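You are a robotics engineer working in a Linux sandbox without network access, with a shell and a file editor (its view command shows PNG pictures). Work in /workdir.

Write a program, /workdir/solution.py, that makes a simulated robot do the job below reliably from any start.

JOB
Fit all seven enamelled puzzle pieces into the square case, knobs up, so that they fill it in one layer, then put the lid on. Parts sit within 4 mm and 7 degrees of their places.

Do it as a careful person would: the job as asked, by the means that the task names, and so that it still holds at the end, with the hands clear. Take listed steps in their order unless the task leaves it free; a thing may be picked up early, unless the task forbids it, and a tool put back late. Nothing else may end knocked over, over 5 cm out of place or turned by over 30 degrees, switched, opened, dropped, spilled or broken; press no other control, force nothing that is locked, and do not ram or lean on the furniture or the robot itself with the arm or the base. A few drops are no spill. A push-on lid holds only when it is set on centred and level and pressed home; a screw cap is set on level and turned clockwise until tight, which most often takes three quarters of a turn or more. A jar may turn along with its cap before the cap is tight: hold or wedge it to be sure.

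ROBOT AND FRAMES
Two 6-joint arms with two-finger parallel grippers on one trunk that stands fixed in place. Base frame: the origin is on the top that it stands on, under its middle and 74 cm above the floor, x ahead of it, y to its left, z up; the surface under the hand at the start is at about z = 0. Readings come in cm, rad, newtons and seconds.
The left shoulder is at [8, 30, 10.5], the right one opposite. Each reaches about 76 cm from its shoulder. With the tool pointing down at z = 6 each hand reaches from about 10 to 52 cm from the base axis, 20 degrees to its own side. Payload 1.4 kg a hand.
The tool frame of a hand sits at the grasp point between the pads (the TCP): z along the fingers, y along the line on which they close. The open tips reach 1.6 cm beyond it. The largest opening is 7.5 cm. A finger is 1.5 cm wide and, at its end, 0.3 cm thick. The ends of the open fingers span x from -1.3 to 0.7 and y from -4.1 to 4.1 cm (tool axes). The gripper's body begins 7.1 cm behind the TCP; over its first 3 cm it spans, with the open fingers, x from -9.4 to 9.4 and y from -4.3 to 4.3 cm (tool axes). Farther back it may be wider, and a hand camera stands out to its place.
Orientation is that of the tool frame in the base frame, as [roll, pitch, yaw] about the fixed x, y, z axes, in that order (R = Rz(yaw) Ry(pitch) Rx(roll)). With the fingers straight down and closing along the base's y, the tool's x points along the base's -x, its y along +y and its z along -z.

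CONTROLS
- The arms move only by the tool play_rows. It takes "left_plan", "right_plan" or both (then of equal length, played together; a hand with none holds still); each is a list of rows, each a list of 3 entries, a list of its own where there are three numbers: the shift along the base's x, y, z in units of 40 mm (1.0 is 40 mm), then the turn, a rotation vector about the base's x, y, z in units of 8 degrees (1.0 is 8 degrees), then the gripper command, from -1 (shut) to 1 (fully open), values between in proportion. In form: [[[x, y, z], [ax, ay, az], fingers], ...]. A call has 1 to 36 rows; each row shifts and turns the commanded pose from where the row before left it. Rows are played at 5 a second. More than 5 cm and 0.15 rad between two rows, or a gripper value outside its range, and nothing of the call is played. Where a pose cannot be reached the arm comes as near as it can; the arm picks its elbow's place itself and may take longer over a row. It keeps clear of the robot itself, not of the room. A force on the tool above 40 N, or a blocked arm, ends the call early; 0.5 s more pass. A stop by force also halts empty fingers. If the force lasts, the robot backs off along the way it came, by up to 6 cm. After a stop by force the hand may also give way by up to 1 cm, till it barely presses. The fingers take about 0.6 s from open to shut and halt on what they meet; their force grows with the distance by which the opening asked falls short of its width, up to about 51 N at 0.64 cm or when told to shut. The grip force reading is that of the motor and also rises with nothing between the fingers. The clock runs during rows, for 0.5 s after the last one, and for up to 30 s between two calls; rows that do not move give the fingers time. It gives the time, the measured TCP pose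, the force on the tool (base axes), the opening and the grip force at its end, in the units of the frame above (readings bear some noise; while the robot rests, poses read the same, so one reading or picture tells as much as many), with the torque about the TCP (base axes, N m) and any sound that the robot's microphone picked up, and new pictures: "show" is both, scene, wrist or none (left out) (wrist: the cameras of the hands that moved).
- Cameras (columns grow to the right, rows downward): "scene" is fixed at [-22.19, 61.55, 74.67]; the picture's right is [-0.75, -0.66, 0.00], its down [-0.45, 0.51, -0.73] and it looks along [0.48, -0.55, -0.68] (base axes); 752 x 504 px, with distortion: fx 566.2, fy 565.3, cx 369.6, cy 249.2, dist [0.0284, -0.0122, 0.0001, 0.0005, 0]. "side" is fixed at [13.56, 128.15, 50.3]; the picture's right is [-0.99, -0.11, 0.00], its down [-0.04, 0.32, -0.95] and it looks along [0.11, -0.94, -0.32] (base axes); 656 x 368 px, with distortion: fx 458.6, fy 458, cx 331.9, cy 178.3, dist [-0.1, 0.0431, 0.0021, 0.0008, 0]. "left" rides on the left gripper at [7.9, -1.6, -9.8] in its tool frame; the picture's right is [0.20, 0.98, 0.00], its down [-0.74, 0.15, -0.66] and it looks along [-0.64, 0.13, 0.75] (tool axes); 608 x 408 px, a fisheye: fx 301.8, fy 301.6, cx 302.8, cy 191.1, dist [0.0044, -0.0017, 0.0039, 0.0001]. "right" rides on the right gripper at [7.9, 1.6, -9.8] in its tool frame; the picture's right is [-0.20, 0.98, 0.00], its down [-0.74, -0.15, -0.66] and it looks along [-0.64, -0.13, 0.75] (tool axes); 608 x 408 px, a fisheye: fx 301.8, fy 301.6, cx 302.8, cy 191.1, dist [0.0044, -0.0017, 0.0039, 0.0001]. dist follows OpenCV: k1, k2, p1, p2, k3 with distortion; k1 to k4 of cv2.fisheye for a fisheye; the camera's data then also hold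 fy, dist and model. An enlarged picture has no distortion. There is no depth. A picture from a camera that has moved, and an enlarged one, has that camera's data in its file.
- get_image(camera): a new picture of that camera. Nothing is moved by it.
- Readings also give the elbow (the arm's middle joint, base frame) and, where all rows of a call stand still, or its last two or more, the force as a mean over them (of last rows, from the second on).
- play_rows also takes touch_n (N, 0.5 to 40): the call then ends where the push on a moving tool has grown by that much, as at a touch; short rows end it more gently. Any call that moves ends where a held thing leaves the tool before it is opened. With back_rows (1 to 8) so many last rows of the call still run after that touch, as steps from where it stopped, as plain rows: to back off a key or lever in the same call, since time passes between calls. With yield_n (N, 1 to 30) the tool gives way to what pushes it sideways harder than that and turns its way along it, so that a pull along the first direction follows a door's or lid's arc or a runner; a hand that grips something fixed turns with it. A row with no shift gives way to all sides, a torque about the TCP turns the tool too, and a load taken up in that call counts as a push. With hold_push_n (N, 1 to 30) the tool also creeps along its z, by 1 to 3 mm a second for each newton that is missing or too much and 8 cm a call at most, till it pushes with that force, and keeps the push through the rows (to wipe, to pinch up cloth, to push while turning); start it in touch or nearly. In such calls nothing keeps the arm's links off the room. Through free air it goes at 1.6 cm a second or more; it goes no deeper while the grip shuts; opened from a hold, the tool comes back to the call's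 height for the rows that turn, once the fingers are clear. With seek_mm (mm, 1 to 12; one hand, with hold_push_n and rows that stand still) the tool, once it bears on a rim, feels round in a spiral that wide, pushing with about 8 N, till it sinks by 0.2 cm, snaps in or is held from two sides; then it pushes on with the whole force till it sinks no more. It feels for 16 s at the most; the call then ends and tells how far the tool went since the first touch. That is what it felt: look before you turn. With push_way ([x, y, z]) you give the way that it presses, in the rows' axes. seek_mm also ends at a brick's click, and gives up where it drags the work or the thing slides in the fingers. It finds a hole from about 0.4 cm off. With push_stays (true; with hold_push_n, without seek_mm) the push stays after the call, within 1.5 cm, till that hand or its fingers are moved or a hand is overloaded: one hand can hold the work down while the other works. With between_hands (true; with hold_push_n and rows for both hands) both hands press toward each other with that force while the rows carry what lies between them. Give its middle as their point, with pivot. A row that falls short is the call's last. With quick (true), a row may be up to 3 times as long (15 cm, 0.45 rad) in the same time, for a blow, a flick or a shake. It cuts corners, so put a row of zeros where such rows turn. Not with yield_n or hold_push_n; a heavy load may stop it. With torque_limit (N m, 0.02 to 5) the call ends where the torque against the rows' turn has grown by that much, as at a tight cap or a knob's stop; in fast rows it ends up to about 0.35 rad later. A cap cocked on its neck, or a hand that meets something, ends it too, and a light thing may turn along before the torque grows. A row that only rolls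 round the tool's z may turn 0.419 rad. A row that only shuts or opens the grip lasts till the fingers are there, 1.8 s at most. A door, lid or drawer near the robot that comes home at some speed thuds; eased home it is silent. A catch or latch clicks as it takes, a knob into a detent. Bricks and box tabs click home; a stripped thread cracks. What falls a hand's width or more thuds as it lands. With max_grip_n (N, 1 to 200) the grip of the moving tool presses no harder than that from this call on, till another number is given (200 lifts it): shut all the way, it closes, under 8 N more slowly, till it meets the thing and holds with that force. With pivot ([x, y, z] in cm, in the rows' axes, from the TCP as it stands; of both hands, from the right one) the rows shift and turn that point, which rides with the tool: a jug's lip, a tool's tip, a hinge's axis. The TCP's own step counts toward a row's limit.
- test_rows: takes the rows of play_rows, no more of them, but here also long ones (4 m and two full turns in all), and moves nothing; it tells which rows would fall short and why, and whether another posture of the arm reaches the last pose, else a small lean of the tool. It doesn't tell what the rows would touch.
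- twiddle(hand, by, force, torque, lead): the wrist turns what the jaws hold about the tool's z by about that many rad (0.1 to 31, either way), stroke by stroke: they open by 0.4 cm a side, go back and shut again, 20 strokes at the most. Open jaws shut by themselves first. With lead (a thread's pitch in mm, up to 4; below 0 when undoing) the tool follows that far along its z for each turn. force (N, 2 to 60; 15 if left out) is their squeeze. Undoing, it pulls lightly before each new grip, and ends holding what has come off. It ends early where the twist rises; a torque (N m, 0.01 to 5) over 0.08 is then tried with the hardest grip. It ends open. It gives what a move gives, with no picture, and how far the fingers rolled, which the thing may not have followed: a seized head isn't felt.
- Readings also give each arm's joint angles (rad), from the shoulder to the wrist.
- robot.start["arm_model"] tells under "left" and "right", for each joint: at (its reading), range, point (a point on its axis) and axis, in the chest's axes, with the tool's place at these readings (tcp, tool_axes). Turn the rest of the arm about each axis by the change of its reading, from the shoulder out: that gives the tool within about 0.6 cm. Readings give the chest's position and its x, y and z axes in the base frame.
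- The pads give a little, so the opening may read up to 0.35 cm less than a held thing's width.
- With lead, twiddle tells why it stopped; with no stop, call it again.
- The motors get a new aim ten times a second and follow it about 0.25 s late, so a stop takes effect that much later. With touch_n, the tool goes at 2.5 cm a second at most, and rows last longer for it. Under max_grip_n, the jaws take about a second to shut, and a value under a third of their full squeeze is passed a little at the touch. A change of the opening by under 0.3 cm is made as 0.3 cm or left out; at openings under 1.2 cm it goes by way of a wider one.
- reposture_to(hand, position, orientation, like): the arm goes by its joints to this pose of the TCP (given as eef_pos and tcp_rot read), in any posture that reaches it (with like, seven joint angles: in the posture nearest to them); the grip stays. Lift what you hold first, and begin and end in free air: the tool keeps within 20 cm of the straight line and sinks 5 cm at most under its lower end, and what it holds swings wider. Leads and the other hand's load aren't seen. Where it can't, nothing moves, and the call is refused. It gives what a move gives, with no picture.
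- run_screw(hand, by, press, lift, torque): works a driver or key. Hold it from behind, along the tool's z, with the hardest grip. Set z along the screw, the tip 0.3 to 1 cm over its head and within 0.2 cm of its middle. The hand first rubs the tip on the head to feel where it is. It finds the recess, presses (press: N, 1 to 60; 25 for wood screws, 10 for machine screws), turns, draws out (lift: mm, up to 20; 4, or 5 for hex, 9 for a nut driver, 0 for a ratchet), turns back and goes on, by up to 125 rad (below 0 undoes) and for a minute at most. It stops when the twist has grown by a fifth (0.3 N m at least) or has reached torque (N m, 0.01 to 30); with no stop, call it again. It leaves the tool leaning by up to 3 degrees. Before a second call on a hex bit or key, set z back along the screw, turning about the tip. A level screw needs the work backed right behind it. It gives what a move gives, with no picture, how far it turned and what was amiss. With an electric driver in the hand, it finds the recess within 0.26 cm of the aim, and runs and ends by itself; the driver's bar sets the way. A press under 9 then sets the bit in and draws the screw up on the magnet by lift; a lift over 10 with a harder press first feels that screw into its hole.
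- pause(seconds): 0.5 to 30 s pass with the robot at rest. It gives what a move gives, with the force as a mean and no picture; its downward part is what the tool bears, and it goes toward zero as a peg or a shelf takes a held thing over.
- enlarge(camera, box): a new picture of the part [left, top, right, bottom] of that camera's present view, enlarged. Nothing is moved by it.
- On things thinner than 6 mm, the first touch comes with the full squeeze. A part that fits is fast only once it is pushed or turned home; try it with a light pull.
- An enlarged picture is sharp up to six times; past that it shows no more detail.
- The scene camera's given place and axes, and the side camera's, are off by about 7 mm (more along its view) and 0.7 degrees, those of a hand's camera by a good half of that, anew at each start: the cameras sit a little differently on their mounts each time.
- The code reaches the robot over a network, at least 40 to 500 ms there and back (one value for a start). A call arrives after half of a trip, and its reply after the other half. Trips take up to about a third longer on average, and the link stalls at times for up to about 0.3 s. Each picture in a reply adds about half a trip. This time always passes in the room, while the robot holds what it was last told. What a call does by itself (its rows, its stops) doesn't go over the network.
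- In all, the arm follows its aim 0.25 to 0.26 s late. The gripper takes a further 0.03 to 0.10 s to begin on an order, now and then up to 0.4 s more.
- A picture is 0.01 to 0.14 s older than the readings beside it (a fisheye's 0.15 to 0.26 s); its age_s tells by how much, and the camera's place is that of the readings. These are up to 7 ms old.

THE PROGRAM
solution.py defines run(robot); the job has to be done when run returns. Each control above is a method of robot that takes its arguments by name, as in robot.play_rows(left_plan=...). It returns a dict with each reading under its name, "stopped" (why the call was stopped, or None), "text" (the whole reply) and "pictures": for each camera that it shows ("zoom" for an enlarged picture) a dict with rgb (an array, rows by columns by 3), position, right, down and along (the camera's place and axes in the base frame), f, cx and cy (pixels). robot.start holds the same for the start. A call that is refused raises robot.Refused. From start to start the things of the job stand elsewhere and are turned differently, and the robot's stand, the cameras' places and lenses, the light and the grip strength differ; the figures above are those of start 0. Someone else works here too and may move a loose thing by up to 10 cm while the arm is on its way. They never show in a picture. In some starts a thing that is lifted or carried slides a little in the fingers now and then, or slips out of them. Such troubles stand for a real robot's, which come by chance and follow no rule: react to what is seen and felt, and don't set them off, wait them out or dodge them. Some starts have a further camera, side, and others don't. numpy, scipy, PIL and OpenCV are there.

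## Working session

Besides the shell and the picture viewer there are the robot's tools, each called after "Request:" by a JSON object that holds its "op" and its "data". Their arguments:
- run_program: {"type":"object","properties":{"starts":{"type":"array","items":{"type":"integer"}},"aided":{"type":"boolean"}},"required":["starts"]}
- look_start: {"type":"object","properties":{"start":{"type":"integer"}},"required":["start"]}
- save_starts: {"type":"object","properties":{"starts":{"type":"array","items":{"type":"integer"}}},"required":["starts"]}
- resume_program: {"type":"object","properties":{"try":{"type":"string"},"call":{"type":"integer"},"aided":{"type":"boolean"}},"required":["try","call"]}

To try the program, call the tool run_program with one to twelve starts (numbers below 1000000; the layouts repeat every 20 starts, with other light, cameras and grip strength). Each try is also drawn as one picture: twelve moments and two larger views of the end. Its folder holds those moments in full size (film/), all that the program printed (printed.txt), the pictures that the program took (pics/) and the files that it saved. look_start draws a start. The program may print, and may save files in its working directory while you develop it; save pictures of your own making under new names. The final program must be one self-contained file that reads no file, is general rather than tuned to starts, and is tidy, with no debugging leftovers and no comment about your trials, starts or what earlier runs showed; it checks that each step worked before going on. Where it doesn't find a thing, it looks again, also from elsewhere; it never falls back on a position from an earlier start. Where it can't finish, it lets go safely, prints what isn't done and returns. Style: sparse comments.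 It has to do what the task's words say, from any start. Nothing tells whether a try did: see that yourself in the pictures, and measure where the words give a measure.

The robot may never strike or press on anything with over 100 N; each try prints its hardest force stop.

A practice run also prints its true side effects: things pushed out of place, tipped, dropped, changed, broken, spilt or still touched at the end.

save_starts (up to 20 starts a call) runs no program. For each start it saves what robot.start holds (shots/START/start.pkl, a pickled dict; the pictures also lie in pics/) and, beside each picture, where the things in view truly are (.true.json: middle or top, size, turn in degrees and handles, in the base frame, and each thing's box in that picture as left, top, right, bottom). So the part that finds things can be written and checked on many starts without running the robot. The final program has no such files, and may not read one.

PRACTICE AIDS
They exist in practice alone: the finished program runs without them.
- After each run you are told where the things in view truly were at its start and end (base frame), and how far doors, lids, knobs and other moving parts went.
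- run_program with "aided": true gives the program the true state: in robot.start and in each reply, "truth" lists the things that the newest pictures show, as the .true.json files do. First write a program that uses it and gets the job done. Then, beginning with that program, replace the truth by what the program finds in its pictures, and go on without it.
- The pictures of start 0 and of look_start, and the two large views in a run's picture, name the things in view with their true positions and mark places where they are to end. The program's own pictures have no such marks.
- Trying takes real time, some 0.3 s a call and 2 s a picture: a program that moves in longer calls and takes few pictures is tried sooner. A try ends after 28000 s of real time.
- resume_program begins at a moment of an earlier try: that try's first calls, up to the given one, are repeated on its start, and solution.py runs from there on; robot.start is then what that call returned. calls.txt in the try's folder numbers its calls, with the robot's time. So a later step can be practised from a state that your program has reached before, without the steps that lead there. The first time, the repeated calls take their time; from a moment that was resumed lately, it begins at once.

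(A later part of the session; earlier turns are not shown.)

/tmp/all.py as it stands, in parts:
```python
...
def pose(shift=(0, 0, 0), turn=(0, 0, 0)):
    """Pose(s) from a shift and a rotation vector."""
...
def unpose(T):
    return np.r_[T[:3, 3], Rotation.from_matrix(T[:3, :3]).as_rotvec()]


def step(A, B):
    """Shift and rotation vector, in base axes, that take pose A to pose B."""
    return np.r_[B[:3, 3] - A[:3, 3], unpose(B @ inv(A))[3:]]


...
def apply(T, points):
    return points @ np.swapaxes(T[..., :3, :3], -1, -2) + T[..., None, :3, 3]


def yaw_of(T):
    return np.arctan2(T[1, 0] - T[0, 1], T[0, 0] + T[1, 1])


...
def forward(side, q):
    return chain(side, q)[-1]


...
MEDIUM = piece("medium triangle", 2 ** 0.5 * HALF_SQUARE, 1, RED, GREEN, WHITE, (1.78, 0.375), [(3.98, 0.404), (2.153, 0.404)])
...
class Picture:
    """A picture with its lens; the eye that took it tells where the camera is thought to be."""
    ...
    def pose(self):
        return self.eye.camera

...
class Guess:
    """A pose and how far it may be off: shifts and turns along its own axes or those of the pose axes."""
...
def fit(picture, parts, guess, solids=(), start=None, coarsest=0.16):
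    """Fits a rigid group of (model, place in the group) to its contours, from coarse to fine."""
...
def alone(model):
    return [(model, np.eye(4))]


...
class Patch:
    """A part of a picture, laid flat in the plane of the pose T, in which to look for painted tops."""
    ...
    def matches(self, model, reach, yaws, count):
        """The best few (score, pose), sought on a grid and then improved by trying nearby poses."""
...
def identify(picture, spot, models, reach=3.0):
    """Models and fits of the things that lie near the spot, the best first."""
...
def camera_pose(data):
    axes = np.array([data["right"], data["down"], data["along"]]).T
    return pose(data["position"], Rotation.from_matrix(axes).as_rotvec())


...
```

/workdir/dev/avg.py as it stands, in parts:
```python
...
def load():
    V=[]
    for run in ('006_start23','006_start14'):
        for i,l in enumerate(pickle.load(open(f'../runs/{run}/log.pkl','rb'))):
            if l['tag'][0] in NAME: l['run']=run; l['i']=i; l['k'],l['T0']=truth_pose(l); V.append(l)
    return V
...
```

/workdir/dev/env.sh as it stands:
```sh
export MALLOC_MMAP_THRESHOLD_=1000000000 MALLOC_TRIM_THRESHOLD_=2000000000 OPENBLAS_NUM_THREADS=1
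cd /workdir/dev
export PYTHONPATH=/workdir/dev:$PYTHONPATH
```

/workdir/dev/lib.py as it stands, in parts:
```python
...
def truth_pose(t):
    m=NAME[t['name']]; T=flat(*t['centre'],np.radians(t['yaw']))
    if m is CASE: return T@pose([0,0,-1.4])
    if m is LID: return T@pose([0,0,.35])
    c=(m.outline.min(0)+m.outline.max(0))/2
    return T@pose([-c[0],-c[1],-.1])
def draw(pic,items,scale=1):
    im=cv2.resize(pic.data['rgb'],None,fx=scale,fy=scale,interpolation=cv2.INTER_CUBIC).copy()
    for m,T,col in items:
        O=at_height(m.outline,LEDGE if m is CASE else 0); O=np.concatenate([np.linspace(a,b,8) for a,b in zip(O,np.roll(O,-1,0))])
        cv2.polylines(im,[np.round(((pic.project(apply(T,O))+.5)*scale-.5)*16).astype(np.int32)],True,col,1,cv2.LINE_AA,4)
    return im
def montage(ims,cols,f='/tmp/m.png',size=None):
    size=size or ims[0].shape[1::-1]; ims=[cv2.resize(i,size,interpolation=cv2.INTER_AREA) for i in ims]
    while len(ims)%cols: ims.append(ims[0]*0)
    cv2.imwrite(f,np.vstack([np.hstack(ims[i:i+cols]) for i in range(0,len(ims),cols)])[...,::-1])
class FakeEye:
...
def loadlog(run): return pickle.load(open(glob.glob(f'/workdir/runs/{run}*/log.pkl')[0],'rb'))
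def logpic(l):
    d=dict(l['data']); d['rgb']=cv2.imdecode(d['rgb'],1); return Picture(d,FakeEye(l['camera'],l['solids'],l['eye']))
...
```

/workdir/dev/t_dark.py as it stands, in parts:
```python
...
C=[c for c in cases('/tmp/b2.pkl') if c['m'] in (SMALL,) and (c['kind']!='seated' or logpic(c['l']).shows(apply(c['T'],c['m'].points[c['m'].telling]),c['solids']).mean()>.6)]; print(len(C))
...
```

View /tmp/m.png

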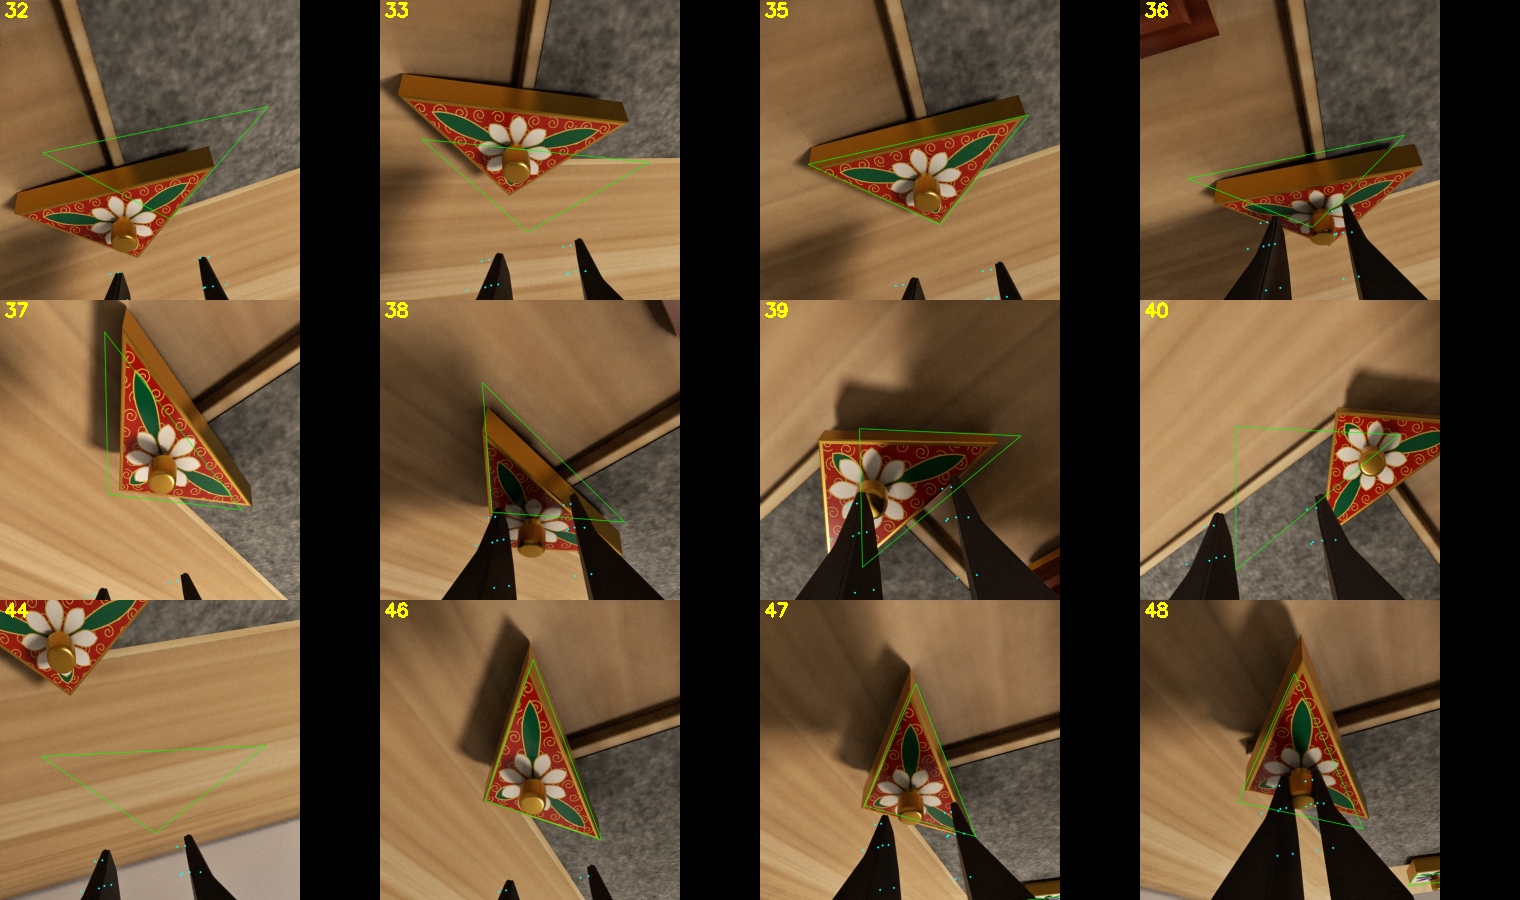

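```bash
cd /workdir/dev; . ./env.sh; cat > t_drift.py <<'E'
from lib import *
import sys
for d in sorted(glob.glob('/workdir/runs/02[5-9]_*')+glob.glob('/workdir/runs/03*')):
    L=pickle.load(open(d+'/log.pkl','rb')); out=[]
    for side in ('left','right'):
        idx=[i for i,l in enumerate(L) if l['eye']==side and l['data'].get('model')=='fisheye']
        if not idx: continue
        M=[inv(forward(side,L[i]['q']))@camera_pose(L[i]['data']) for i in idx]
        m=np.median([x[:3,3] for x in M],0)
        for i,l in enumerate(L):
            if l['eye']!=side: continue
            e=apply(forward(side,l['q']),m[None])[0]-l['data']['position']
            if norm(e)>0.15: out.append('%s p%d %s q=%s'%(side,i,e,l['q']))
    print(d[-12:],len(out)); print('\n'.join('    '+o for o in out))
E
python t_drift.py | grep -v '^$'
```

```text
025_start230 3
    right p14 [ 0.12 -0.11  0.01] q=[ 0.29 -0.1   1.69  1.1  -0.89 -1.91]
    right p97 [ 0.11 -0.11  0.05] q=[ 0.86  0.29  1.44  1.22 -0.15  0.74]
    right p113 [ 0.13 -0.16  0.05] q=[0.74 0.62 1.19 1.2  0.02 0.04]
025_start233 7
    right p55 [ 0.11 -0.15  0.  ] q=[-0.85 -0.41  2.38  0.84  0.12  0.96]
    right p116 [ 0.11 -0.09 -0.09] q=[0.65 0.43 1.43 1.2  0.18 1.78]
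    right p117 [ 0.13 -0.08 -0.02] q=[0.65 0.43 1.54 1.07 0.17 1.79]
    right p119 [ 0.12 -0.1   0.02] q=[0.68 0.18 1.76 1.1  0.16 1.81]
    right p120 [ 0.12 -0.1  -0.06] q=[0.66 0.41 1.54 1.08 0.15 1.79]
    right p121 [ 0.12 -0.1  -0.06] q=[0.66 0.41 1.54 1.08 0.15 1.79]
    right p123 [ 0.12 -0.1   0.06] q=[0.65 0.42 1.55 1.07 0.15 1.79]
025_start235 1
    right p26 [ 0.08 -0.06 -1.18] q=[0.57 1.14 0.4  1.54 0.44 1.92]
025_start238 2
    right p41 [-0.12 -0.08 -0.06] q=[ 1.19  0.54  1.24  1.39  0.03 -1.78]
    right p43 [-0.11 -0.12 -0.06] q=[ 1.2   0.54  1.38  1.25  0.03 -1.77]
025_start247 0
026_start236 8
    left p0 [ 0.07  0.14 -0.01] q=[ 0.3 -0.1  1.7  1.3 -0.9 -1.4]
    left p1 [ 0.07  0.14 -0.01] q=[ 0.3 -0.1  1.7  1.3 -0.9 -1.4]
    left p2 [ 0.07  0.14 -0.01] q=[ 0.3 -0.1  1.7  1.3 -0.9 -1.4]
    left p3 [ 0.08  0.14 -0.01] q=[ 0.3 -0.1  1.7  1.3 -0.9 -1.4]
    left p4 [ 0.08  0.13 -0.01] q=[ 0.3 -0.1  1.7  1.3 -0.9 -1.4]
    left p5 [ 0.08  0.13 -0.01] q=[ 0.3 -0.1  1.7  1.3 -0.9 -1.4]
    left p6 [ 0.08  0.13 -0.01] q=[ 0.3 -0.1  1.7  1.3 -0.9 -1.4]
    left p7 [ 0.08  0.13 -0.01] q=[ 0.3 -0.1  1.7  1.3 -0.9 -1.4]
026_start239 8
    right p6 [0.02 0.19 0.05] q=[-0.3  -0.1   1.7   1.32  0.89  1.39]
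    right p34 [ 0.14  0.09 -0.05] q=[ 0.75  0.87  0.71  1.37  0.14 -1.65]
    right p35 [0.15 0.07 0.04] q=[ 0.75  0.91  0.77  1.3   0.15 -1.66]
    right p36 [ 0.14  0.09 -0.01] q=[ 0.76  0.94  0.72  1.33  0.15 -1.64]
    right p38 [ 0.14  0.04 -0.02] q=[ 0.85  0.16  1.86  1.18 -0.1  -1.44]
    right p39 [ 0.14  0.04 -0.02] q=[ 0.85  0.16  1.86  1.18 -0.1  -1.44]
    right p40 [0.15 0.02 0.01] q=[ 0.84  0.2   1.95  1.06 -0.1  -1.46]
    right p41 [ 0.17  0.06 -0.04] q=[ 0.83  0.17  1.89  1.14 -0.1  -1.46]
026_start240 0
026_start241 0
026_start242 1
    right p84 [ 0.13 -0.14 -0.04] q=[ 0.83  0.21  1.72  1.21 -0.03 -1.29]
026_start243 0
027_start244 4
    right p23 [-0.04 -0.19  0.01] q=[ 0.3  -0.1   1.68  1.12 -0.89 -1.89]
    right p24 [-0.05 -0.19  0.01] q=[ 0.3  -0.1   1.68  1.12 -0.89 -1.89]
    right p45 [-0.08 -0.13 -0.  ] q=[ 0.64  0.76  0.83  1.41  0.08 -0.92]
    right p92 [-0.06 -0.16  0.02] q=[ 0.64 -0.24  1.97  1.29 -0.23 -1.81]
027_start245 2
    left p71 [ 0.13  0.08 -0.05] q=[-1.09  0.95  0.61  1.3  -0.13  0.54]
    left p80 [0.05 0.   0.27] q=[-0.62  1.07  0.44  1.38 -0.47 -1.88]
027_start246 4
    right p7 [ 0.09 -0.14  0.04] q=[-0.11 -0.4   1.52  1.39  0.01  1.21]
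    right p8 [ 0.09 -0.14  0.03] q=[-0.11 -0.4   1.52  1.39  0.01  1.21]
    right p9 [ 0.09 -0.14  0.03] q=[-0.11 -0.4   1.52  1.39  0.01  1.21]
    right p89 [ 0.   -0.18 -0.04] q=[ 0.06  0.39  1.41  1.3  -0.26  1.39]
027_start248 1
    right p74 [-0.02 -0.16  0.02] q=[ 0.5   0.64  1.18  1.36 -0.09 -1.78]
027_start249 14
    left p0 [-0.14  0.07 -0.03] q=[ 0.29 -0.09  1.7   1.3  -0.9  -1.4 ]
    left p1 [-0.14  0.07 -0.03] q=[ 0.29 -0.09  1.7   1.3  -0.9  -1.4 ]
    left p2 [-0.14  0.07 -0.03] q=[ 0.29 -0.09  1.7   1.3  -0.9  -1.4 ]
    left p3 [-0.14  0.07 -0.03] q=[ 0.29 -0.09  1.7   1.3  -0.9  -1.4 ]
    left p4 [-0.13  0.07 -0.03] q=[ 0.29 -0.09  1.7   1.3  -0.9  -1.4 ]
    left p5 [-0.13  0.07 -0.03] q=[ 0.29 -0.09  1.7   1.3  -0.9  -1.4 ]
    left p8 [-0.17 -0.02 -0.04] q=[ 0.09 -0.41  1.5   1.41  0.01 -1.2 ]
    left p9 [-0.17 -0.02 -0.04] q=[ 0.09 -0.41  1.5   1.41  0.01 -1.2 ]
    left p10 [-0.17 -0.02 -0.04] q=[ 0.09 -0.41  1.5   1.41  0.01 -1.2 ]
    left p11 [-0.17 -0.03 -0.04] q=[ 0.09 -0.41  1.5   1.41  0.01 -1.2 ]
    left p12 [-0.18 -0.03 -0.04] q=[ 0.09 -0.41  1.5   1.41  0.01 -1.2 ]
    left p13 [-0.04 -0.13 -0.08] q=[-0.29 -0.1   1.7   1.09  0.9   1.9 ]
    left p14 [-0.05 -0.13 -0.08] q=[-0.29 -0.1   1.7   1.09  0.9   1.9 ]
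    left p70 [-0.19 -0.05 -0.04] q=[-1.68  0.61  1.3   1.25 -0.02  1.6 ]
027_start267 5
    left p0 [-0.02  0.17 -0.07] q=[ 0.3  -0.1   1.7   1.3  -0.9  -1.39]
    left p1 [-0.02  0.17 -0.07] q=[ 0.3  -0.1   1.7   1.3  -0.9  -1.39]
    left p2 [-0.01  0.17 -0.07] q=[ 0.3  -0.1   1.7   1.3  -0.9  -1.39]
    left p3 [-0.01  0.17 -0.07] q=[ 0.3  -0.1   1.7   1.3  -0.9  -1.39]
    left p4 [-0.01  0.17 -0.07] q=[ 0.3  -0.1   1.7   1.3  -0.9  -1.39]
028_start250 17
    left p9 [-0.13  0.05 -0.07] q=[ 0.09 -0.4   1.49  1.41  0.02 -1.2 ]
    left p10 [-0.13  0.05 -0.07] q=[ 0.09 -0.4   1.49  1.41  0.02 -1.2 ]
    left p11 [-0.13  0.05 -0.06] q=[ 0.09 -0.4   1.49  1.41  0.02 -1.2 ]
    left p12 [-0.13  0.05 -0.06] q=[ 0.09 -0.4   1.49  1.41  0.02 -1.2 ]
    left p13 [-0.13  0.05 -0.06] q=[ 0.09 -0.4   1.49  1.41  0.02 -1.2 ]
    left p44 [-0.1   0.07 -0.09] q=[-0.81  0.63  1.09  1.34  0.03 -1.61]
    right p5 [-0.02  0.18  0.06] q=[-0.3  -0.11  1.69  1.32  0.89  1.39]
    right p67 [0.11 0.1  0.04] q=[ 0.42 -0.23  2.13  1.25 -0.09 -1.81]
    right p69 [0.11 0.1  0.03] q=[ 0.43 -0.21  2.27  1.08 -0.1  -1.81]
    right p71 [0.13 0.11 0.02] q=[ 0.75  0.69  1.12  1.34 -0.12 -1.47]
    right p72 [0.13 0.11 0.02] q=[ 0.75  0.69  1.12  1.34 -0.12 -1.47]
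    right p74 [ 0.11  0.12 -0.  ] q=[ 0.75  0.69  1.13  1.31 -0.11 -1.48]
    right p83 [0.02 0.16 0.03] q=[-1.06 -0.35  2.24  1.27  0.12  1.35]
    right p84 [0.03 0.19 0.01] q=[-1.05 -0.32  2.37  1.1   0.12  1.37]
    right p85 [0.01 0.17 0.  ] q=[-1.05 -0.3   2.37  1.1   0.12  1.37]
    right p87 [-0.08  0.13  0.08] q=[0.64 0.61 1.24 1.28 0.13 1.73]
    right p88 [-0.08  0.13  0.08] q=[0.64 0.61 1.24 1.28 0.13 1.73]
028_start251 8
    left p56 [ 0.06  0.12 -0.09] q=[-0.45  0.81  0.96  1.38  0.11  1.85]
    right p8 [0.1  0.09 0.07] q=[-0.29 -0.11  1.7   1.29  0.89  1.41]
    right p9 [0.1  0.09 0.07] q=[-0.29 -0.11  1.7   1.29  0.89  1.41]
    right p10 [0.15 0.04 0.03] q=[-0.11 -0.39  1.5   1.4   0.01  1.2 ]
    right p11 [0.15 0.04 0.03] q=[-0.11 -0.39  1.5   1.4   0.01  1.2 ]
    right p12 [0.15 0.04 0.03] q=[-0.11 -0.39  1.5   1.4   0.01  1.2 ]
    right p13 [0.16 0.04 0.03] q=[-0.11 -0.39  1.5   1.4   0.01  1.2 ]
    right p23 [ 0.15 -0.06 -0.02] q=[ 1.13  0.93  0.59  1.47 -0.26 -1.84]
028_start252 0
028_start253 0
028_start254 0
028_start255 8
    right p54 [-0.09 -0.11  0.06] q=[ 0.57  0.01  2.    1.26  0.2  -1.76]
    right p55 [-0.09 -0.11  0.05] q=[ 0.57  0.01  2.    1.26  0.2  -1.76]
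    right p56 [-0.13 -0.09 -0.01] q=[ 0.58  0.03  2.11  1.13  0.2  -1.75]
    right p69 [-0.15 -0.06  0.03] q=[ 0.36  0.1   1.85  1.27 -0.04 -1.17]
    right p93 [-0.17 -0.04  0.01] q=[-0.73 -0.11  2.22  1.05 -0.19 -1.79]
    right p94 [-0.17 -0.02 -0.05] q=[-0.74 -0.1   2.22  1.06 -0.17 -1.79]
    right p105 [-0.14 -0.09  0.02] q=[-0.36  0.94  0.71  1.43 -0.36 -1.9 ]
    right p106 [-0.14 -0.1   0.02] q=[-0.36  0.95  0.76  1.42 -0.34 -1.89]
```

```bash
cd /workdir/runs/028_start252; ls; grep -n "" calls.txt | sed -n 95,135p | cut -c1-220
```

```text
calls.txt
film
film.png
log.pkl
notes.txt
pics
printed.txt
solution.py
95:95 127.8 s enlarge
96:96 129.1 s play_rows
97:97 130.7 s play_rows
98:98 132.4 s play_rows
99:99 132.5 s get_image
100:100 139.2 s play_rows
101:101 144.1 s play_rows
102:102 144.1 s enlarge
103:103 146.5 s play_rows
104:104 146.6 s enlarge
105:105 153.9 s play_rows
106:106 158.4 s play_rows
107:107 158.5 s get_image
108:108 163.3 s play_rows
109:109 168.2 s play_rows
110:110 168.3 s enlarge
111:111 170.4 s play_rows
112:112 171.7 s play_rows
113:113 171.8 s enlarge
114:114 175.2 s play_rows
115:115 175.3 s enlarge
116:116 177.5 s play_rows
117:117 178.7 s play_rows
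118:118 178.8 s enlarge
119:119 182.9 s play_rows
120:120 183.0 s enlarge
121:121 184.9 s play_rows
122:122 185.0 s enlarge
123:123 191.2 s play_rows
124:124 195.7 s play_rows
125:125 195.7 s get_image
126:126 196.1 s get_image
127:127 196.6 s enlarge
128:128 202.3 s play_rows
129:129 207.2 s play_rows
130:130 207.3 s enlarge
131:131 212.6 s play_rows
132:132 217.0 s play_rows
133:133 217.1 s get_image
134:134 221.7 s play_rows
135:135 226.5 s play_rows
```

```bash
cd /workdir/runs/028_start252; ls film pics | head -40; cd /workdir/dev; . ./env.sh; python -c "
from lib import *
L=loadlog('028_start252')
for i in (31,32,33,34,35,36,37,38,39,40,41,42,43,44,45,46): 
    l=L[i]; print(i,l['eye'],l['t'],l['data'].get('age_s'),np.array(l['data']['position']),np.array(l['data']['along']),l['camera'][:3,3],l['camera'][:3,2])
"
```

```text
film:
00_0s.png
01_28s.png
02_52s.png
03_80s.png
04_104s.png
05_132s.png
06_175s.png
07_222s.png
08_276s.png
09_363s.png
10_451s.png
11_545s.png

pics:
000_left.json
000_left.png
000_right.json
000_right.png
000_scene.json
000_scene.png
000_side.json
000_side.png
004_left.json
004_left.png
005_zoom.json
005_zoom.png
006_zoom.json
006_zoom.png
007_zoom.json
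007_zoom.png
008_zoom.json
008_zoom.png
009_zoom.json
009_zoom.png
011_zoom.json
011_zoom.png
012_zoom.json
012_zoom.png
016_right.json
31 left 132.4 0.238 [32.67 -6.73 17.32] [-0.61 -0.32 -0.73] [33.3  -5.92 16.96] [-0.59 -0.28 -0.76]
32 right 144.1 0.203 [36.07  0.25 17.18] [ 0.79  0.   -0.61] [36.15  0.05 18.1 ] [ 0.8   0.02 -0.6 ]
33 right 146.5 0.195 [38.63 -4.64 15.28] [ 0.75  0.29 -0.59] [37.53 -2.6  15.66] [ 0.77  0.33 -0.55]
34 left 158.4 0.213 [33.27  7.19 19.78] [ 0.78 -0.33 -0.53] [34.    8.89 19.23] [ 0.78 -0.26 -0.57]
35 right 168.2 0.197 [37.22 -1.07 17.36] [ 0.8   0.01 -0.6 ] [36.26  1.16 18.04] [ 0.83  0.06 -0.56]
36 right 171.7 0.203 [38.22 -0.65 13.44] [ 0.76  0.   -0.65] [37.23  1.74 13.97] [ 0.79  0.05 -0.61]
37 right 175.2 0.199 [43.33 -9.46 16.34] [ 0.51  0.74 -0.44] [42.31 -7.63 16.51] [ 0.51  0.77 -0.38]
38 right 178.7 0.216 [42.67 -8.77 12.35] [ 0.47  0.71 -0.52] [41.72 -7.27 12.39] [ 0.49  0.74 -0.46]
39 right 182.9 0.206 [53.68 -5.18 19.9 ] [-0.36  0.45 -0.82] [53.42 -4.01 20.93] [-0.33  0.49 -0.81]
40 right 184.9 0.188 [53.7  -5.28 23.85] [-0.32  0.48 -0.82] [53.39 -4.13 24.97] [-0.29  0.52 -0.8 ]
41 left 195.7 0.232 [36.73  9.02 19.12] [ 0.77 -0.35 -0.54] [37.41 10.89 18.64] [ 0.77 -0.28 -0.57]
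42 left 195.7 0.209 [36.72  9.02 19.12] [ 0.77 -0.35 -0.54] [37.41 10.89 18.64] [ 0.77 -0.28 -0.57]
43 left 195.7 0.226 [36.72  9.02 19.12] [ 0.77 -0.35 -0.54] [37.41 10.89 18.64] [ 0.77 -0.28 -0.57]
44 right 207.2 0.207 [37.68 -3.4  16.4 ] [ 0.76  0.14 -0.64] [36.52 -1.32 16.74] [ 0.79  0.18 -0.59]
45 left 217.0 0.23 [33.46  7.   18.9 ] [ 0.77 -0.35 -0.54] [34.28  8.83 18.37] [ 0.77 -0.28 -0.57]
46 right 226.5 0.187 [ 44.11 -11.89  15.64] [ 0.23  0.87 -0.44] [ 43.5  -10.64  15.78] [ 0.23  0.89 -0.39]
```

View /workdir/runs/028_start252/film.png

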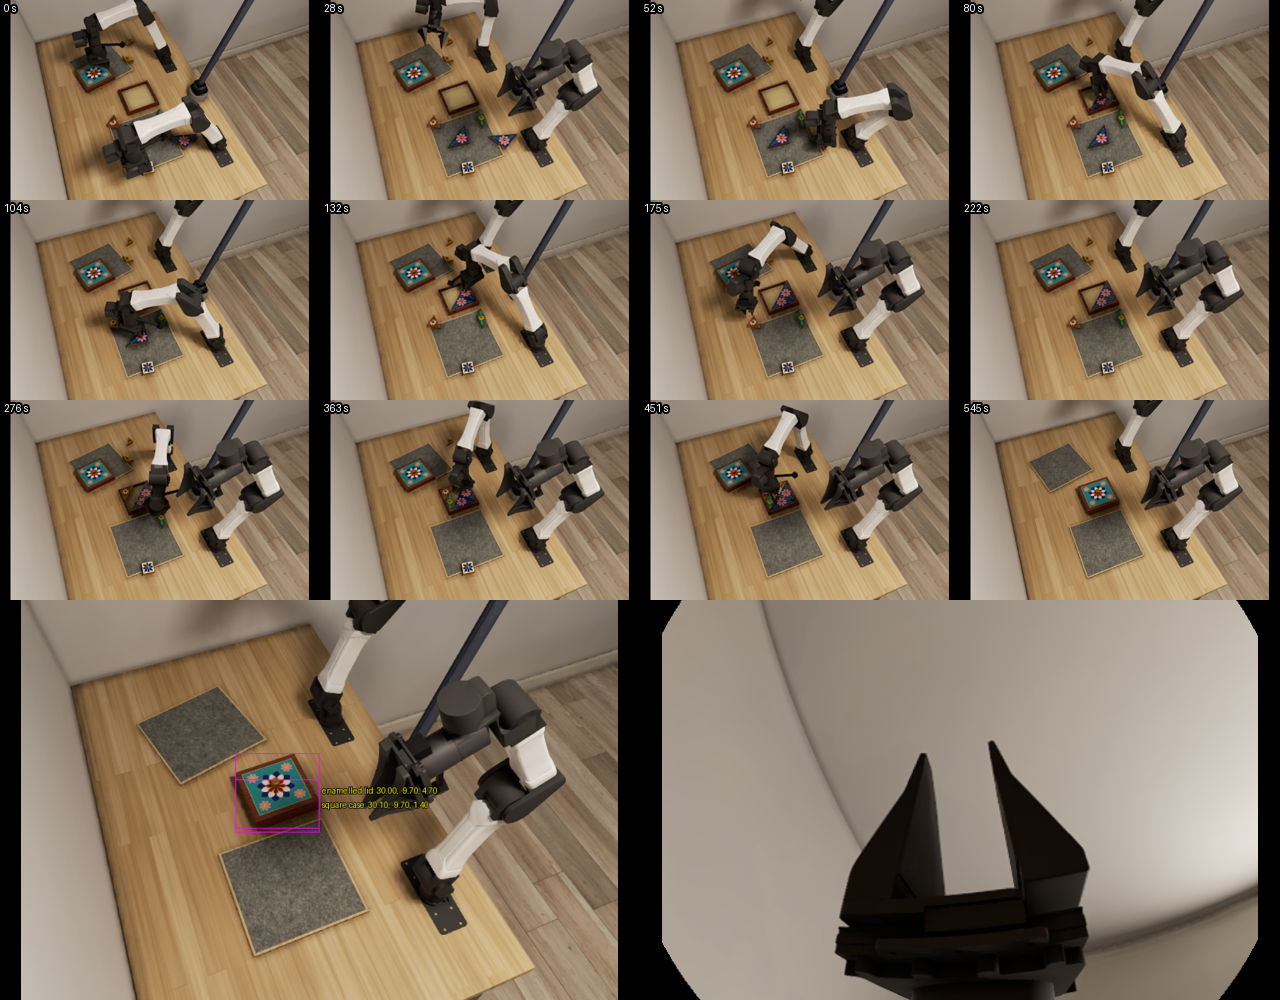

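```bash
cd /workdir/dev; . ./env.sh; cat > /tmp/a.py <<'E'
from lib import *
L=loadlog('028_start252')
TT=truth_pose(dict(name='medium triangle',centre=[47.2,0.8,2.6],yaw=-88))
print(TT[:3,3])
for i in (32,33,35,36,37,38,39,40,44,46,47):
    l=L[i]; p=logpic(l); C=camera_pose(l['data']); 
    best=None
    for u in ((0.5,0.5),(0.25,0.2),(0.8,0.3),(0.2,0.6),(0.5,0.75)):
        d=l['data']; h,w=p.data['rgb'].shape[:2]
        ray=p.pose[:3,:3]@np.array([(u[0]*w-d['cx'])/d['f'],(u[1]*h-d['cy'])/d['f'],1]); spot=p.pose[:3,3]+ray*(2.7-p.pose[2,3])/ray[2]
        patch=Patch(p,pose(spot),11)
        for s,T in patch.matches(MEDIUM,4,np.array([yaw_of(TT)])+np.arange(-2,3)*.15,2):
            f=fit(p,alone(MEDIUM),Guess(T,(2,2,2,.3,.3,.3)))
            if best is None or f.matched>best.matched: best=f
    Ct=TT@inv(best.pose)@p.pose
    Tseen=C@inv(p.pose)@best.pose
    print(i,'%.2f %d'%(best.quality,best.matched),'true-read cam',step(C,Ct)*[1,1,1,57,57,57],'piece by reading',Tseen[:3,3],np.degrees(unpose(Tseen@inv(TT))[3:]),l['q'])
E
cp /tmp/a.py a_tmp.py; python a_tmp.py
```

```text
[46.78  0.79  2.5 ]
32 0.96 117 true-read cam [-2.57  3.71  0.08 -6.91 -4.42 -2.52] piece by reading [48.24 -0.49  1.2 ] [6.94 4.45 2.53] [0.6  0.91 0.64 1.34 0.02 0.56]
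33 0.95 118 true-read cam [-2.59  3.32  1.84 -5.04 -7.3  -1.88] piece by reading [47.33 -0.87 -0.33] [5.06 7.33 1.89] [0.56 1.04 0.45 1.4  0.11 0.17]
35 0.94 115 true-read cam [-2.43  3.83  0.66 -6.34 -5.38 -2.34] piece by reading [47.72 -0.79  0.68] [6.37 5.41 2.35] [0.57 0.92 0.58 1.35 0.02 0.52]
36 0.96 102 true-read cam [-3.46  2.56 -0.07 -7.56 -4.68 -2.75] piece by reading [49.31  0.29  1.6 ] [7.6  4.71 2.76] [0.57 1.06 0.51 1.37 0.03 0.51]
37 0.97 124 true-read cam [-3.61  1.71  1.45 -6.61 -4.06 -2.04] piece by reading [48.97  1.04  1.7 ] [6.64 4.08 2.05] [ 0.58  1.06  0.3   1.43  0.19 -0.52]
38 0.58 37 true-read cam [-4.28  0.51  0.85 -9.15 -2.06 -2.69] piece by reading [50.21  2.27  2.98] [9.19 2.07 2.7 ] [ 0.59  1.03  0.55  1.3   0.18 -0.5 ]
39 0.92 84 true-read cam [ -3.21   0.81  -1.3  -10.82   1.26  -3.1 ] piece by reading [49.97  2.73  4.96] [10.88 -1.26  3.11] [ 0.71  0.89  0.71  1.38 -0.09 -1.95]
40 0.94 93 true-read cam [-2.41  3.09  2.37 -5.32 -4.19 -2.46] piece by reading [47.3  -0.36  0.9 ] [5.35 4.21 2.48] [ 0.71  0.9   0.54  1.47 -0.09 -1.96]
44 0.10 13 true-read cam [ 3.09  0.35 -0.09  7.01 -3.28 -2.26] piece by reading [42.75 -1.09  1.89] [-7.05  3.3   2.28] [0.55 1.04 0.42 1.47 0.07 0.34]
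46 0.95 121 true-read cam [-2.26  2.06  2.44 -7.4  -3.74 -2.22] piece by reading [47.6   0.84  1.3 ] [7.44 3.76 2.23] [ 0.57  0.88  0.66  1.35  0.32 -0.84]
47 0.89 85 true-read cam [-2.4   1.24  2.34 -7.51 -3.72 -2.15] piece by reading [48.04  1.11  1.44] [7.55 3.74 2.16] [ 0.58  0.97  0.67  1.3   0.31 -0.86]
```

```bash
cd /workdir; cp solution.py /tmp/solution_dev.py; cat > solution.py <<'E'
import numpy as np, pickle
def run(robot):
    out=[]
    def show(tag,r):
        print(tag,r['time'],r.get('right_joint angles'),r.get('right_eef_pos'),r.get('right_force'),r.get('right_ft_torque'))
    show('start',robot.start); print(robot.start['text'][:600])
    for k in range(8):
        r=robot.get_image(camera='right'); show('img',r); out.append(r['pictures']['right']); print('   ',r['pictures']['right']['position'])
    r=robot.get_image(camera='scene'); out.append(r['pictures']['scene'])
    for k in range(3):
        r=robot.pause(seconds=1.0); show('pause',r)
        r=robot.get_image(camera='right'); out.append(r['pictures']['right'])
    pickle.dump(out,open('probe.pkl','wb'))
E
```

```text
(no output)
```

Request:
{"op": "resume_program", "data": {"try": "028_start252", "call": 129}}

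```text
start 252: the program crashed; ended at 207 s after 1 calls; force stops 0; side effects: none; picture: runs/029_start252/film.png
truly, at the start (base frame, cm): square case middle [30.1, -9.7, 1.4], turned -89.0 degrees; large triangle middle [36.7, 14.6, 2.6], turned 36.0 degrees; large triangle middle [19.3, 23.2, 2.4], turned -15.0 degrees; medium triangle middle [47.2, 0.8, 2.6], turned -88.0 degrees; square block middle [39.4, 28.4, 2.6], turned 35.0 degrees; slanted block middle [24.2, 7.3, 2.6], turned -88.0 degrees; small triangle middle [27.1, -36.8, 2.5], turned -43.0 degrees; small triangle middle [20.1, -51.8, 1.7], turned 65.0 degrees; enamelled lid middle [47.3, -32.8, 3.5], turned -78.0 degrees; lid board middle [42.5, -39.6, 0.5], turned -76.0 degrees; puzzle board middle [35.5, 15.0, 0.5], turned -90.0 degrees
truly, at the end (base frame, cm): square case middle [30.1, -9.7, 1.4], turned -89.0 degrees; large triangle middle [26.4, -9.8, 2.6], turned -89.0 degrees; large triangle middle [29.9, -5.9, 2.6], turned -179.0 degrees; medium triangle middle [47.3, 0.8, 2.6], turned -88.0 degrees; square block middle [39.4, 28.4, 2.6], turned 35.0 degrees; slanted block middle [24.2, 7.3, 2.6], turned -88.0 degrees; small triangle middle [27.1, -36.8, 2.5], turned -43.0 degrees; small triangle middle [20.1, -51.8, 1.7], turned 65.0 degrees; enamelled lid middle [47.3, -32.8, 3.5], turned -78.0 degrees; puzzle board middle [35.5, 15.0, 0.5], turned -90.0 degrees; lid board middle [42.5, -39.6, 0.5], turned -76.0 degrees
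start 207.2 [0.553, 1.038, 0.0, 0.424, 1.466, 1.496, 0.335] [46.64, -1.7, 8.35] [8.7, 4.6, 1.8] [-0.13, 0.08, 0.02]
time: 207.2
left_eef_pos: [25.36, 29.79, 47.17]
left_tcp_rot: [3.108, 1.232, 3.098]
left_force: [0.5, 0.8, 0.3]
left_mean force: [-0.01, 0.42, 0.88]
left_ft_torque: [0.0, 0.0, -0.03]
left_width: 7.51
left_gripper_force: 0.1
left_joint angles: [0.024, -0.396, 0.0, 0.888, 1.415, 1.587, -0.007]
left_elbow: [-2.21, 30.2, 34.9]
right_eef_pos: [46.64, -1.7, 8.35]
right_tcp_rot: [2.998, 0.178, -2.927]
right_force: [8.7, 4.6, 1.8]
right_mean force: [-0.7, -0.66, -0.02]
right_ft_torque: [-0.13, 0.08, 0.02]
right_width: 2.99
right_gripper_force: 0.2
right_joint angles: [0.553, 1.038, 0.0, 0.424, 1.466, 
Traceback (most recent call last):
  File "solution.py", line 8, in run
    r=robot.get_image(camera='right'); show('img',r); out.append(r['pictures']['right']); print('   ',r['pictures']['right']['position'])
                                       ~~~~^^^^^^^^^
  File "solution.py", line 5, in show
    print(tag,r['time'],r.get('right_joint angles'),r.get('right_eef_pos'),r.get('right_force'),r.get('right_ft_torque'))
              ~^^^^^^^^
KeyError: 'time'
```

```bash
cd /workdir; cat > solution.py <<'E'
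import numpy as np, pickle
def run(robot):
    out=[]
    def show(tag,r):
        print(tag,r.get('time'),r.get('right_joint angles'),r.get('right_eef_pos'),r.get('right_force'),r.get('right_mean force'))
    show('start',robot.start)
    for k in range(8):
        r=robot.get_image(camera='right'); out.append(r['pictures']['right']); print('   ',r['pictures']['right']['position'], r['text'][:80].replace('\n',' '))
    for k in range(6):
        r=robot.pause(seconds=0.5+0.07*k); show('pause',r)
        r=robot.get_image(camera='right'); out.append(r['pictures']['right'])
    for k in range(3):
        r=robot.play_rows(right_plan=[[[0,0,0],[0,0,0],-0.2]]*2); show('still',r)
        r=robot.get_image(camera='right'); out.append(r['pictures']['right'])
    pickle.dump(out,open('probe.pkl','wb'))
E
```

```text
(no output)
```

Request:
{"op": "resume_program", "data": {"try": "028_start252", "call": 129}}

```text
start 252: the program ran to its end; ended at 220 s after 26 calls; force stops 0; side effects: none; picture: runs/030_start252/film.png
truly, at the start (base frame, cm): square case middle [30.1, -9.7, 1.4], turned -89.0 degrees; large triangle middle [36.7, 14.6, 2.6], turned 36.0 degrees; large triangle middle [19.3, 23.2, 2.4], turned -15.0 degrees; medium triangle middle [47.2, 0.8, 2.6], turned -88.0 degrees; square block middle [39.4, 28.4, 2.6], turned 35.0 degrees; slanted block middle [24.2, 7.3, 2.6], turned -88.0 degrees; small triangle middle [27.1, -36.8, 2.5], turned -43.0 degrees; small triangle middle [20.1, -51.8, 1.7], turned 65.0 degrees; enamelled lid middle [47.3, -32.8, 3.5], turned -78.0 degrees; lid board middle [42.5, -39.6, 0.5], turned -76.0 degrees; puzzle board middle [35.5, 15.0, 0.5], turned -90.0 degrees
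truly, at the end (base frame, cm): square case middle [30.1, -9.7, 1.4], turned -89.0 degrees; large triangle middle [26.4, -9.8, 2.6], turned -89.0 degrees; large triangle middle [29.9, -5.9, 2.6], turned -179.0 degrees; medium triangle middle [47.3, 0.8, 2.6], turned -88.0 degrees; square block middle [39.4, 28.4, 2.6], turned 35.0 degrees; slanted block middle [24.2, 7.3, 2.6], turned -88.0 degrees; small triangle middle [27.1, -36.8, 2.5], turned -43.0 degrees; small triangle middle [20.1, -51.8, 1.7], turned 65.0 degrees; enamelled lid middle [47.3, -32.8, 3.5], turned -78.0 degrees; puzzle board middle [35.5, 15.0, 0.5], turned -90.0 degrees; lid board middle [42.5, -39.6, 0.5], turned -76.0 degrees
start 207.2 [0.553, 1.038, 0.0, 0.424, 1.466, 1.496, 0.335] [46.64, -1.7, 8.35] [8.7, 4.6, 1.8] [-0.7, -0.66, -0.02]
    [37.69 -3.39 16.4 ] taken
    [37.73 -3.36 16.37] taken
    [37.74 -3.35 16.35] taken
    [37.75 -3.35 16.35] taken
    [37.75 -3.35 16.35] taken
    [37.75 -3.35 16.35] taken
    [37.76 -3.34 16.36] taken
    [37.75 -3.34 16.35] taken
pause 209.4 [0.553, 1.037, 0.0, 0.429, 1.456, 1.494, 0.335] [46.81, -1.6, 8.27] [7.0, 4.4, 1.6] [7.21, 4.06, 1.71]
pause 210.7 [0.553, 1.037, 0.0, 0.433, 1.456, 1.494, 0.335] [46.74, -1.62, 8.18] [6.5, 4.0, 2.2] [7.02, 4.42, 1.7]
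pause 212.0 [0.553, 1.037, 0.0, 0.433, 1.456, 1.494, 0.335] [46.74, -1.62, 8.18] [6.1, 4.1, 1.6] [6.83, 4.29, 1.51]
pause 213.6 [0.553, 1.037, 0.0, 0.433, 1.454, 1.494, 0.335] [46.74, -1.62, 8.19] [7.2, 4.1, 1.9] [6.79, 3.95, 1.62]
pause 215.1 [0.553, 1.037, 0.0, 0.435, 1.454, 1.494, 0.335] [46.73, -1.62, 8.19] [7.1, 4.0, 2.0] [6.94, 3.82, 1.42]
pause 216.7 [0.553, 1.035, 0.0, 0.435, 1.454, 1.494, 0.335] [46.73, -1.62, 8.2] [7.5, 4.0, 2.4] [6.76, 4.03, 1.64]
still 217.8 [0.553, 1.035, 0.0, 0.435, 1.454, 1.494, 0.335] [46.73, -1.62, 8.2] [6.9, 3.8, 1.2] [6.34, 3.69, 1.56]
still 219.0 [0.553, 1.035, 0.0, 0.435, 1.454, 1.494, 0.335] [46.72, -1.62, 8.2] [6.3, 3.0, 0.5] [6.41, 3.77, 1.24]
still 220.2 [0.553, 1.035, 0.0, 0.436, 1.454, 1.494, 0.335] [46.72, -1.62, 8.21] [6.1, 3.4, 2.2] [5.93, 3.7, 1.47]
```

```bash
cd /workdir/dev; . ./env.sh; cp /tmp/solution_dev.py ../solution.py; cat > a_tmp.py <<'E'
from lib import *
P=pickle.load(open('/workdir/runs/030_start252/probe.pkl','rb'))
TT=truth_pose(dict(name='medium triangle',centre=[47.25,0.8,2.6],yaw=-88))
ims=[]
for d in P:
    C=camera_pose(d); p=Picture(d,FakeEye(C))
    r=identify(p,np.array([47,0,1.5]),[MEDIUM],6)
    print(d['age_s'],[(f.quality,f.pose[:3,3],np.degrees(unpose(f.pose@inv(TT))[3:])) for m,f in r])
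    ims.append(draw(p,[(MEDIUM,TT,(0,255,0))]))
montage([ims[i] for i in (0,1,2,3,8,16)],3,size=(456,306))
E
python a_tmp.py
```

```text
0.197 []
0.19 []
0.187 []
0.184 []
0.214 []
0.187 []
0.194 [(0.9603174603174603, array([45.3 , -2.29, -2.19]), array([ 2.48, 10.96,  1.54]))]
0.201 [(0.9523809523809523, array([45.67, -2.04, -1.95]), array([ 2.86, 10.19,  1.58]))]
0.199 [(0.9322033898305084, array([48.75,  0.23,  1.21]), array([6.52, 5.19, 2.07]))]
0.186 [(0.9572649572649573, array([49.13,  0.5 ,  1.58]), array([7.12, 4.42, 2.28]))]
0.208 [(0.9401709401709402, array([49.14,  0.5 ,  1.57]), array([7.17, 4.38, 2.31]))]
0.216 [(0.9401709401709402, array([49.13,  0.5 ,  1.59]), array([7.12, 4.42, 2.28]))]
0.194 [(0.9401709401709402, array([49.11,  0.49,  1.61]), array([7.01, 4.51, 2.17]))]
0.215 [(0.9401709401709402, array([49.14,  0.5 ,  1.58]), array([7.17, 4.43, 2.29]))]
0.213 [(0.9401709401709402, array([49.15,  0.5 ,  1.58]), array([7.05, 4.49, 2.21]))]
0.21 [(0.9487179487179487, array([49.15,  0.51,  1.58]), array([7.03, 4.49, 2.19]))]
0.208 [(0.9487179487179487, array([49.15,  0.5 ,  1.58]), array([7.04, 4.52, 2.2 ]))]
```

View /tmp/m.png

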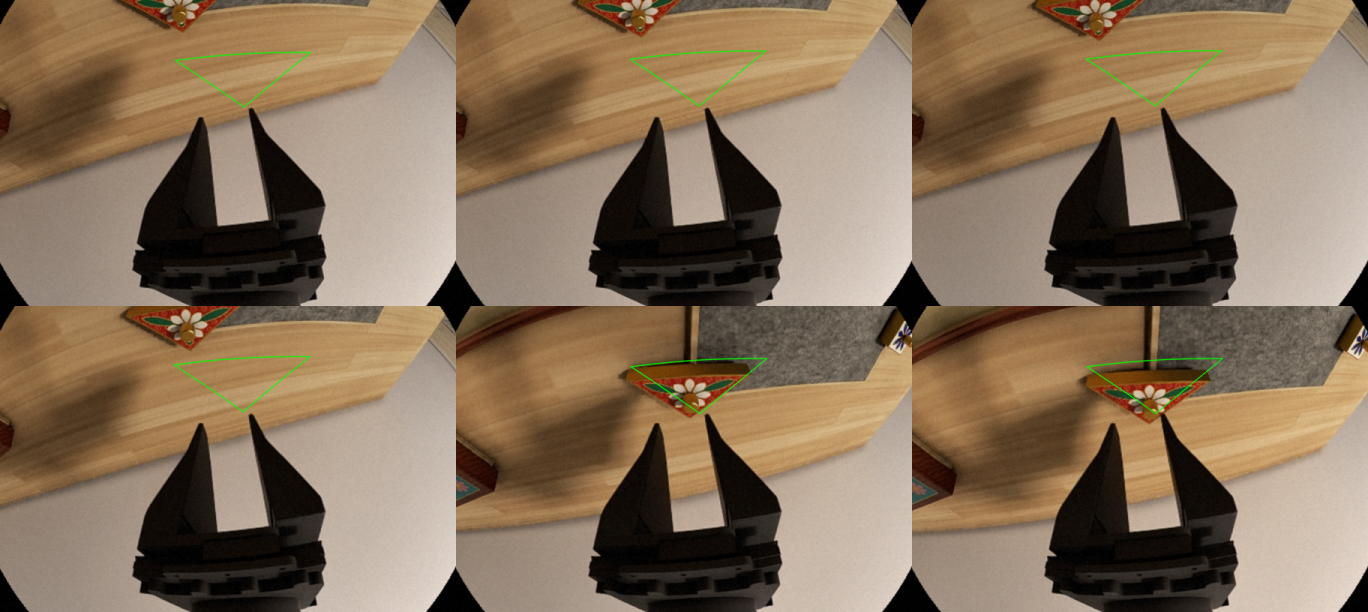

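```bash
cd /workdir; cat > solution.py <<'E'
import numpy as np, pickle
def run(robot):
    out=[]
    for k in range(5):
        for c in ('scene','right'):
            r=robot.get_image(camera=c); out.append(r['pictures'][c])
    for k in range(3):
        r=robot.pause(seconds=0.5); print(r['time'],r['right_joint angles'],r['right_eef_pos'],r['right_elbow'])
        for c in ('scene','right'):
            r=robot.get_image(camera=c); out.append(r['pictures'][c])
    pickle.dump(out,open('probe.pkl','wb'))
E
```

```text
(no output)
```

Request:
{"op": "resume_program", "data": {"try": "028_start252", "call": 129}}

```text
start 252: the program ran to its end; ended at 213 s after 19 calls; force stops 0; side effects: none; picture: runs/031_start252/film.png
truly, at the start (base frame, cm): square case middle [30.1, -9.7, 1.4], turned -89.0 degrees; large triangle middle [36.7, 14.6, 2.6], turned 36.0 degrees; large triangle middle [19.3, 23.2, 2.4], turned -15.0 degrees; medium triangle middle [47.2, 0.8, 2.6], turned -88.0 degrees; square block middle [39.4, 28.4, 2.6], turned 35.0 degrees; slanted block middle [24.2, 7.3, 2.6], turned -88.0 degrees; small triangle middle [27.1, -36.8, 2.5], turned -43.0 degrees; small triangle middle [20.1, -51.8, 1.7], turned 65.0 degrees; enamelled lid middle [47.3, -32.8, 3.5], turned -78.0 degrees; lid board middle [42.5, -39.6, 0.5], turned -76.0 degrees; puzzle board middle [35.5, 15.0, 0.5], turned -90.0 degrees
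truly, at the end (base frame, cm): square case middle [30.1, -9.7, 1.4], turned -89.0 degrees; large triangle middle [26.4, -9.8, 2.6], turned -89.0 degrees; large triangle middle [29.9, -5.9, 2.6], turned -179.0 degrees; medium triangle middle [47.3, 0.8, 2.6], turned -88.0 degrees; square block middle [39.4, 28.4, 2.6], turned 35.0 degrees; slanted block middle [24.2, 7.3, 2.6], turned -88.0 degrees; small triangle middle [27.1, -36.8, 2.5], turned -43.0 degrees; small triangle middle [20.1, -51.8, 1.7], turned 65.0 degrees; enamelled lid middle [47.3, -32.8, 3.5], turned -78.0 degrees; puzzle board middle [35.5, 15.0, 0.5], turned -90.0 degrees; lid board middle [42.5, -39.6, 0.5], turned -76.0 degrees
209.7 [0.553, 1.037, 0.0, 0.433, 1.456, 1.494, 0.335] [46.76, -1.63, 8.18] [27.0, -17.0, 23.9]
211.0 [0.553, 1.037, 0.0, 0.433, 1.456, 1.494, 0.335] [46.75, -1.63, 8.18] [27.0, -17.0, 23.9]
212.4 [0.553, 1.037, 0.0, 0.433, 1.454, 1.494, 0.335] [46.75, -1.63, 8.19] [27.0, -17.0, 23.9]
```

```bash
cd /workdir/dev; . ./env.sh; cp /tmp/solution_dev.py ../solution.py; cat ../runs/031_start252/calls.txt | tail -22; cat > a_tmp.py <<'E'
from lib import *
P=pickle.load(open('/workdir/runs/031_start252/probe.pkl','rb'))
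print([d['age_s'] for d in P])
S=[P[i]['rgb'][30:330,120:420] for i in (0,4,8,10,14)]
R=[cv2.resize(P[i+1]['rgb'],(300,300)) for i in (0,4,8,10,14)]
montage(S+R,5,size=(300,300))
E
python a_tmp.py
```

```text
127 196.6 s enlarge
128 202.3 s play_rows
129 207.2 s play_rows
130 207.3 s get_image
131 207.4 s get_image
132 207.6 s get_image
133 207.7 s get_image
134 207.8 s get_image
135 208.0 s get_image
136 208.1 s get_image
137 208.3 s get_image
138 208.4 s get_image
139 208.6 s get_image
140 209.7 s pause
141 209.8 s get_image
142 209.9 s get_image
143 211.0 s pause
144 211.1 s get_image
145 211.3 s get_image
146 212.4 s pause
147 212.5 s get_image
148 212.7 s get_image
[0.028, 0.214, 0.042, 0.184, 0.045, 0.197, 0.026, 0.211, 0.049, 0.201, 0.02, 0.186, 0.048, 0.19, 0.019, 0.205]
```

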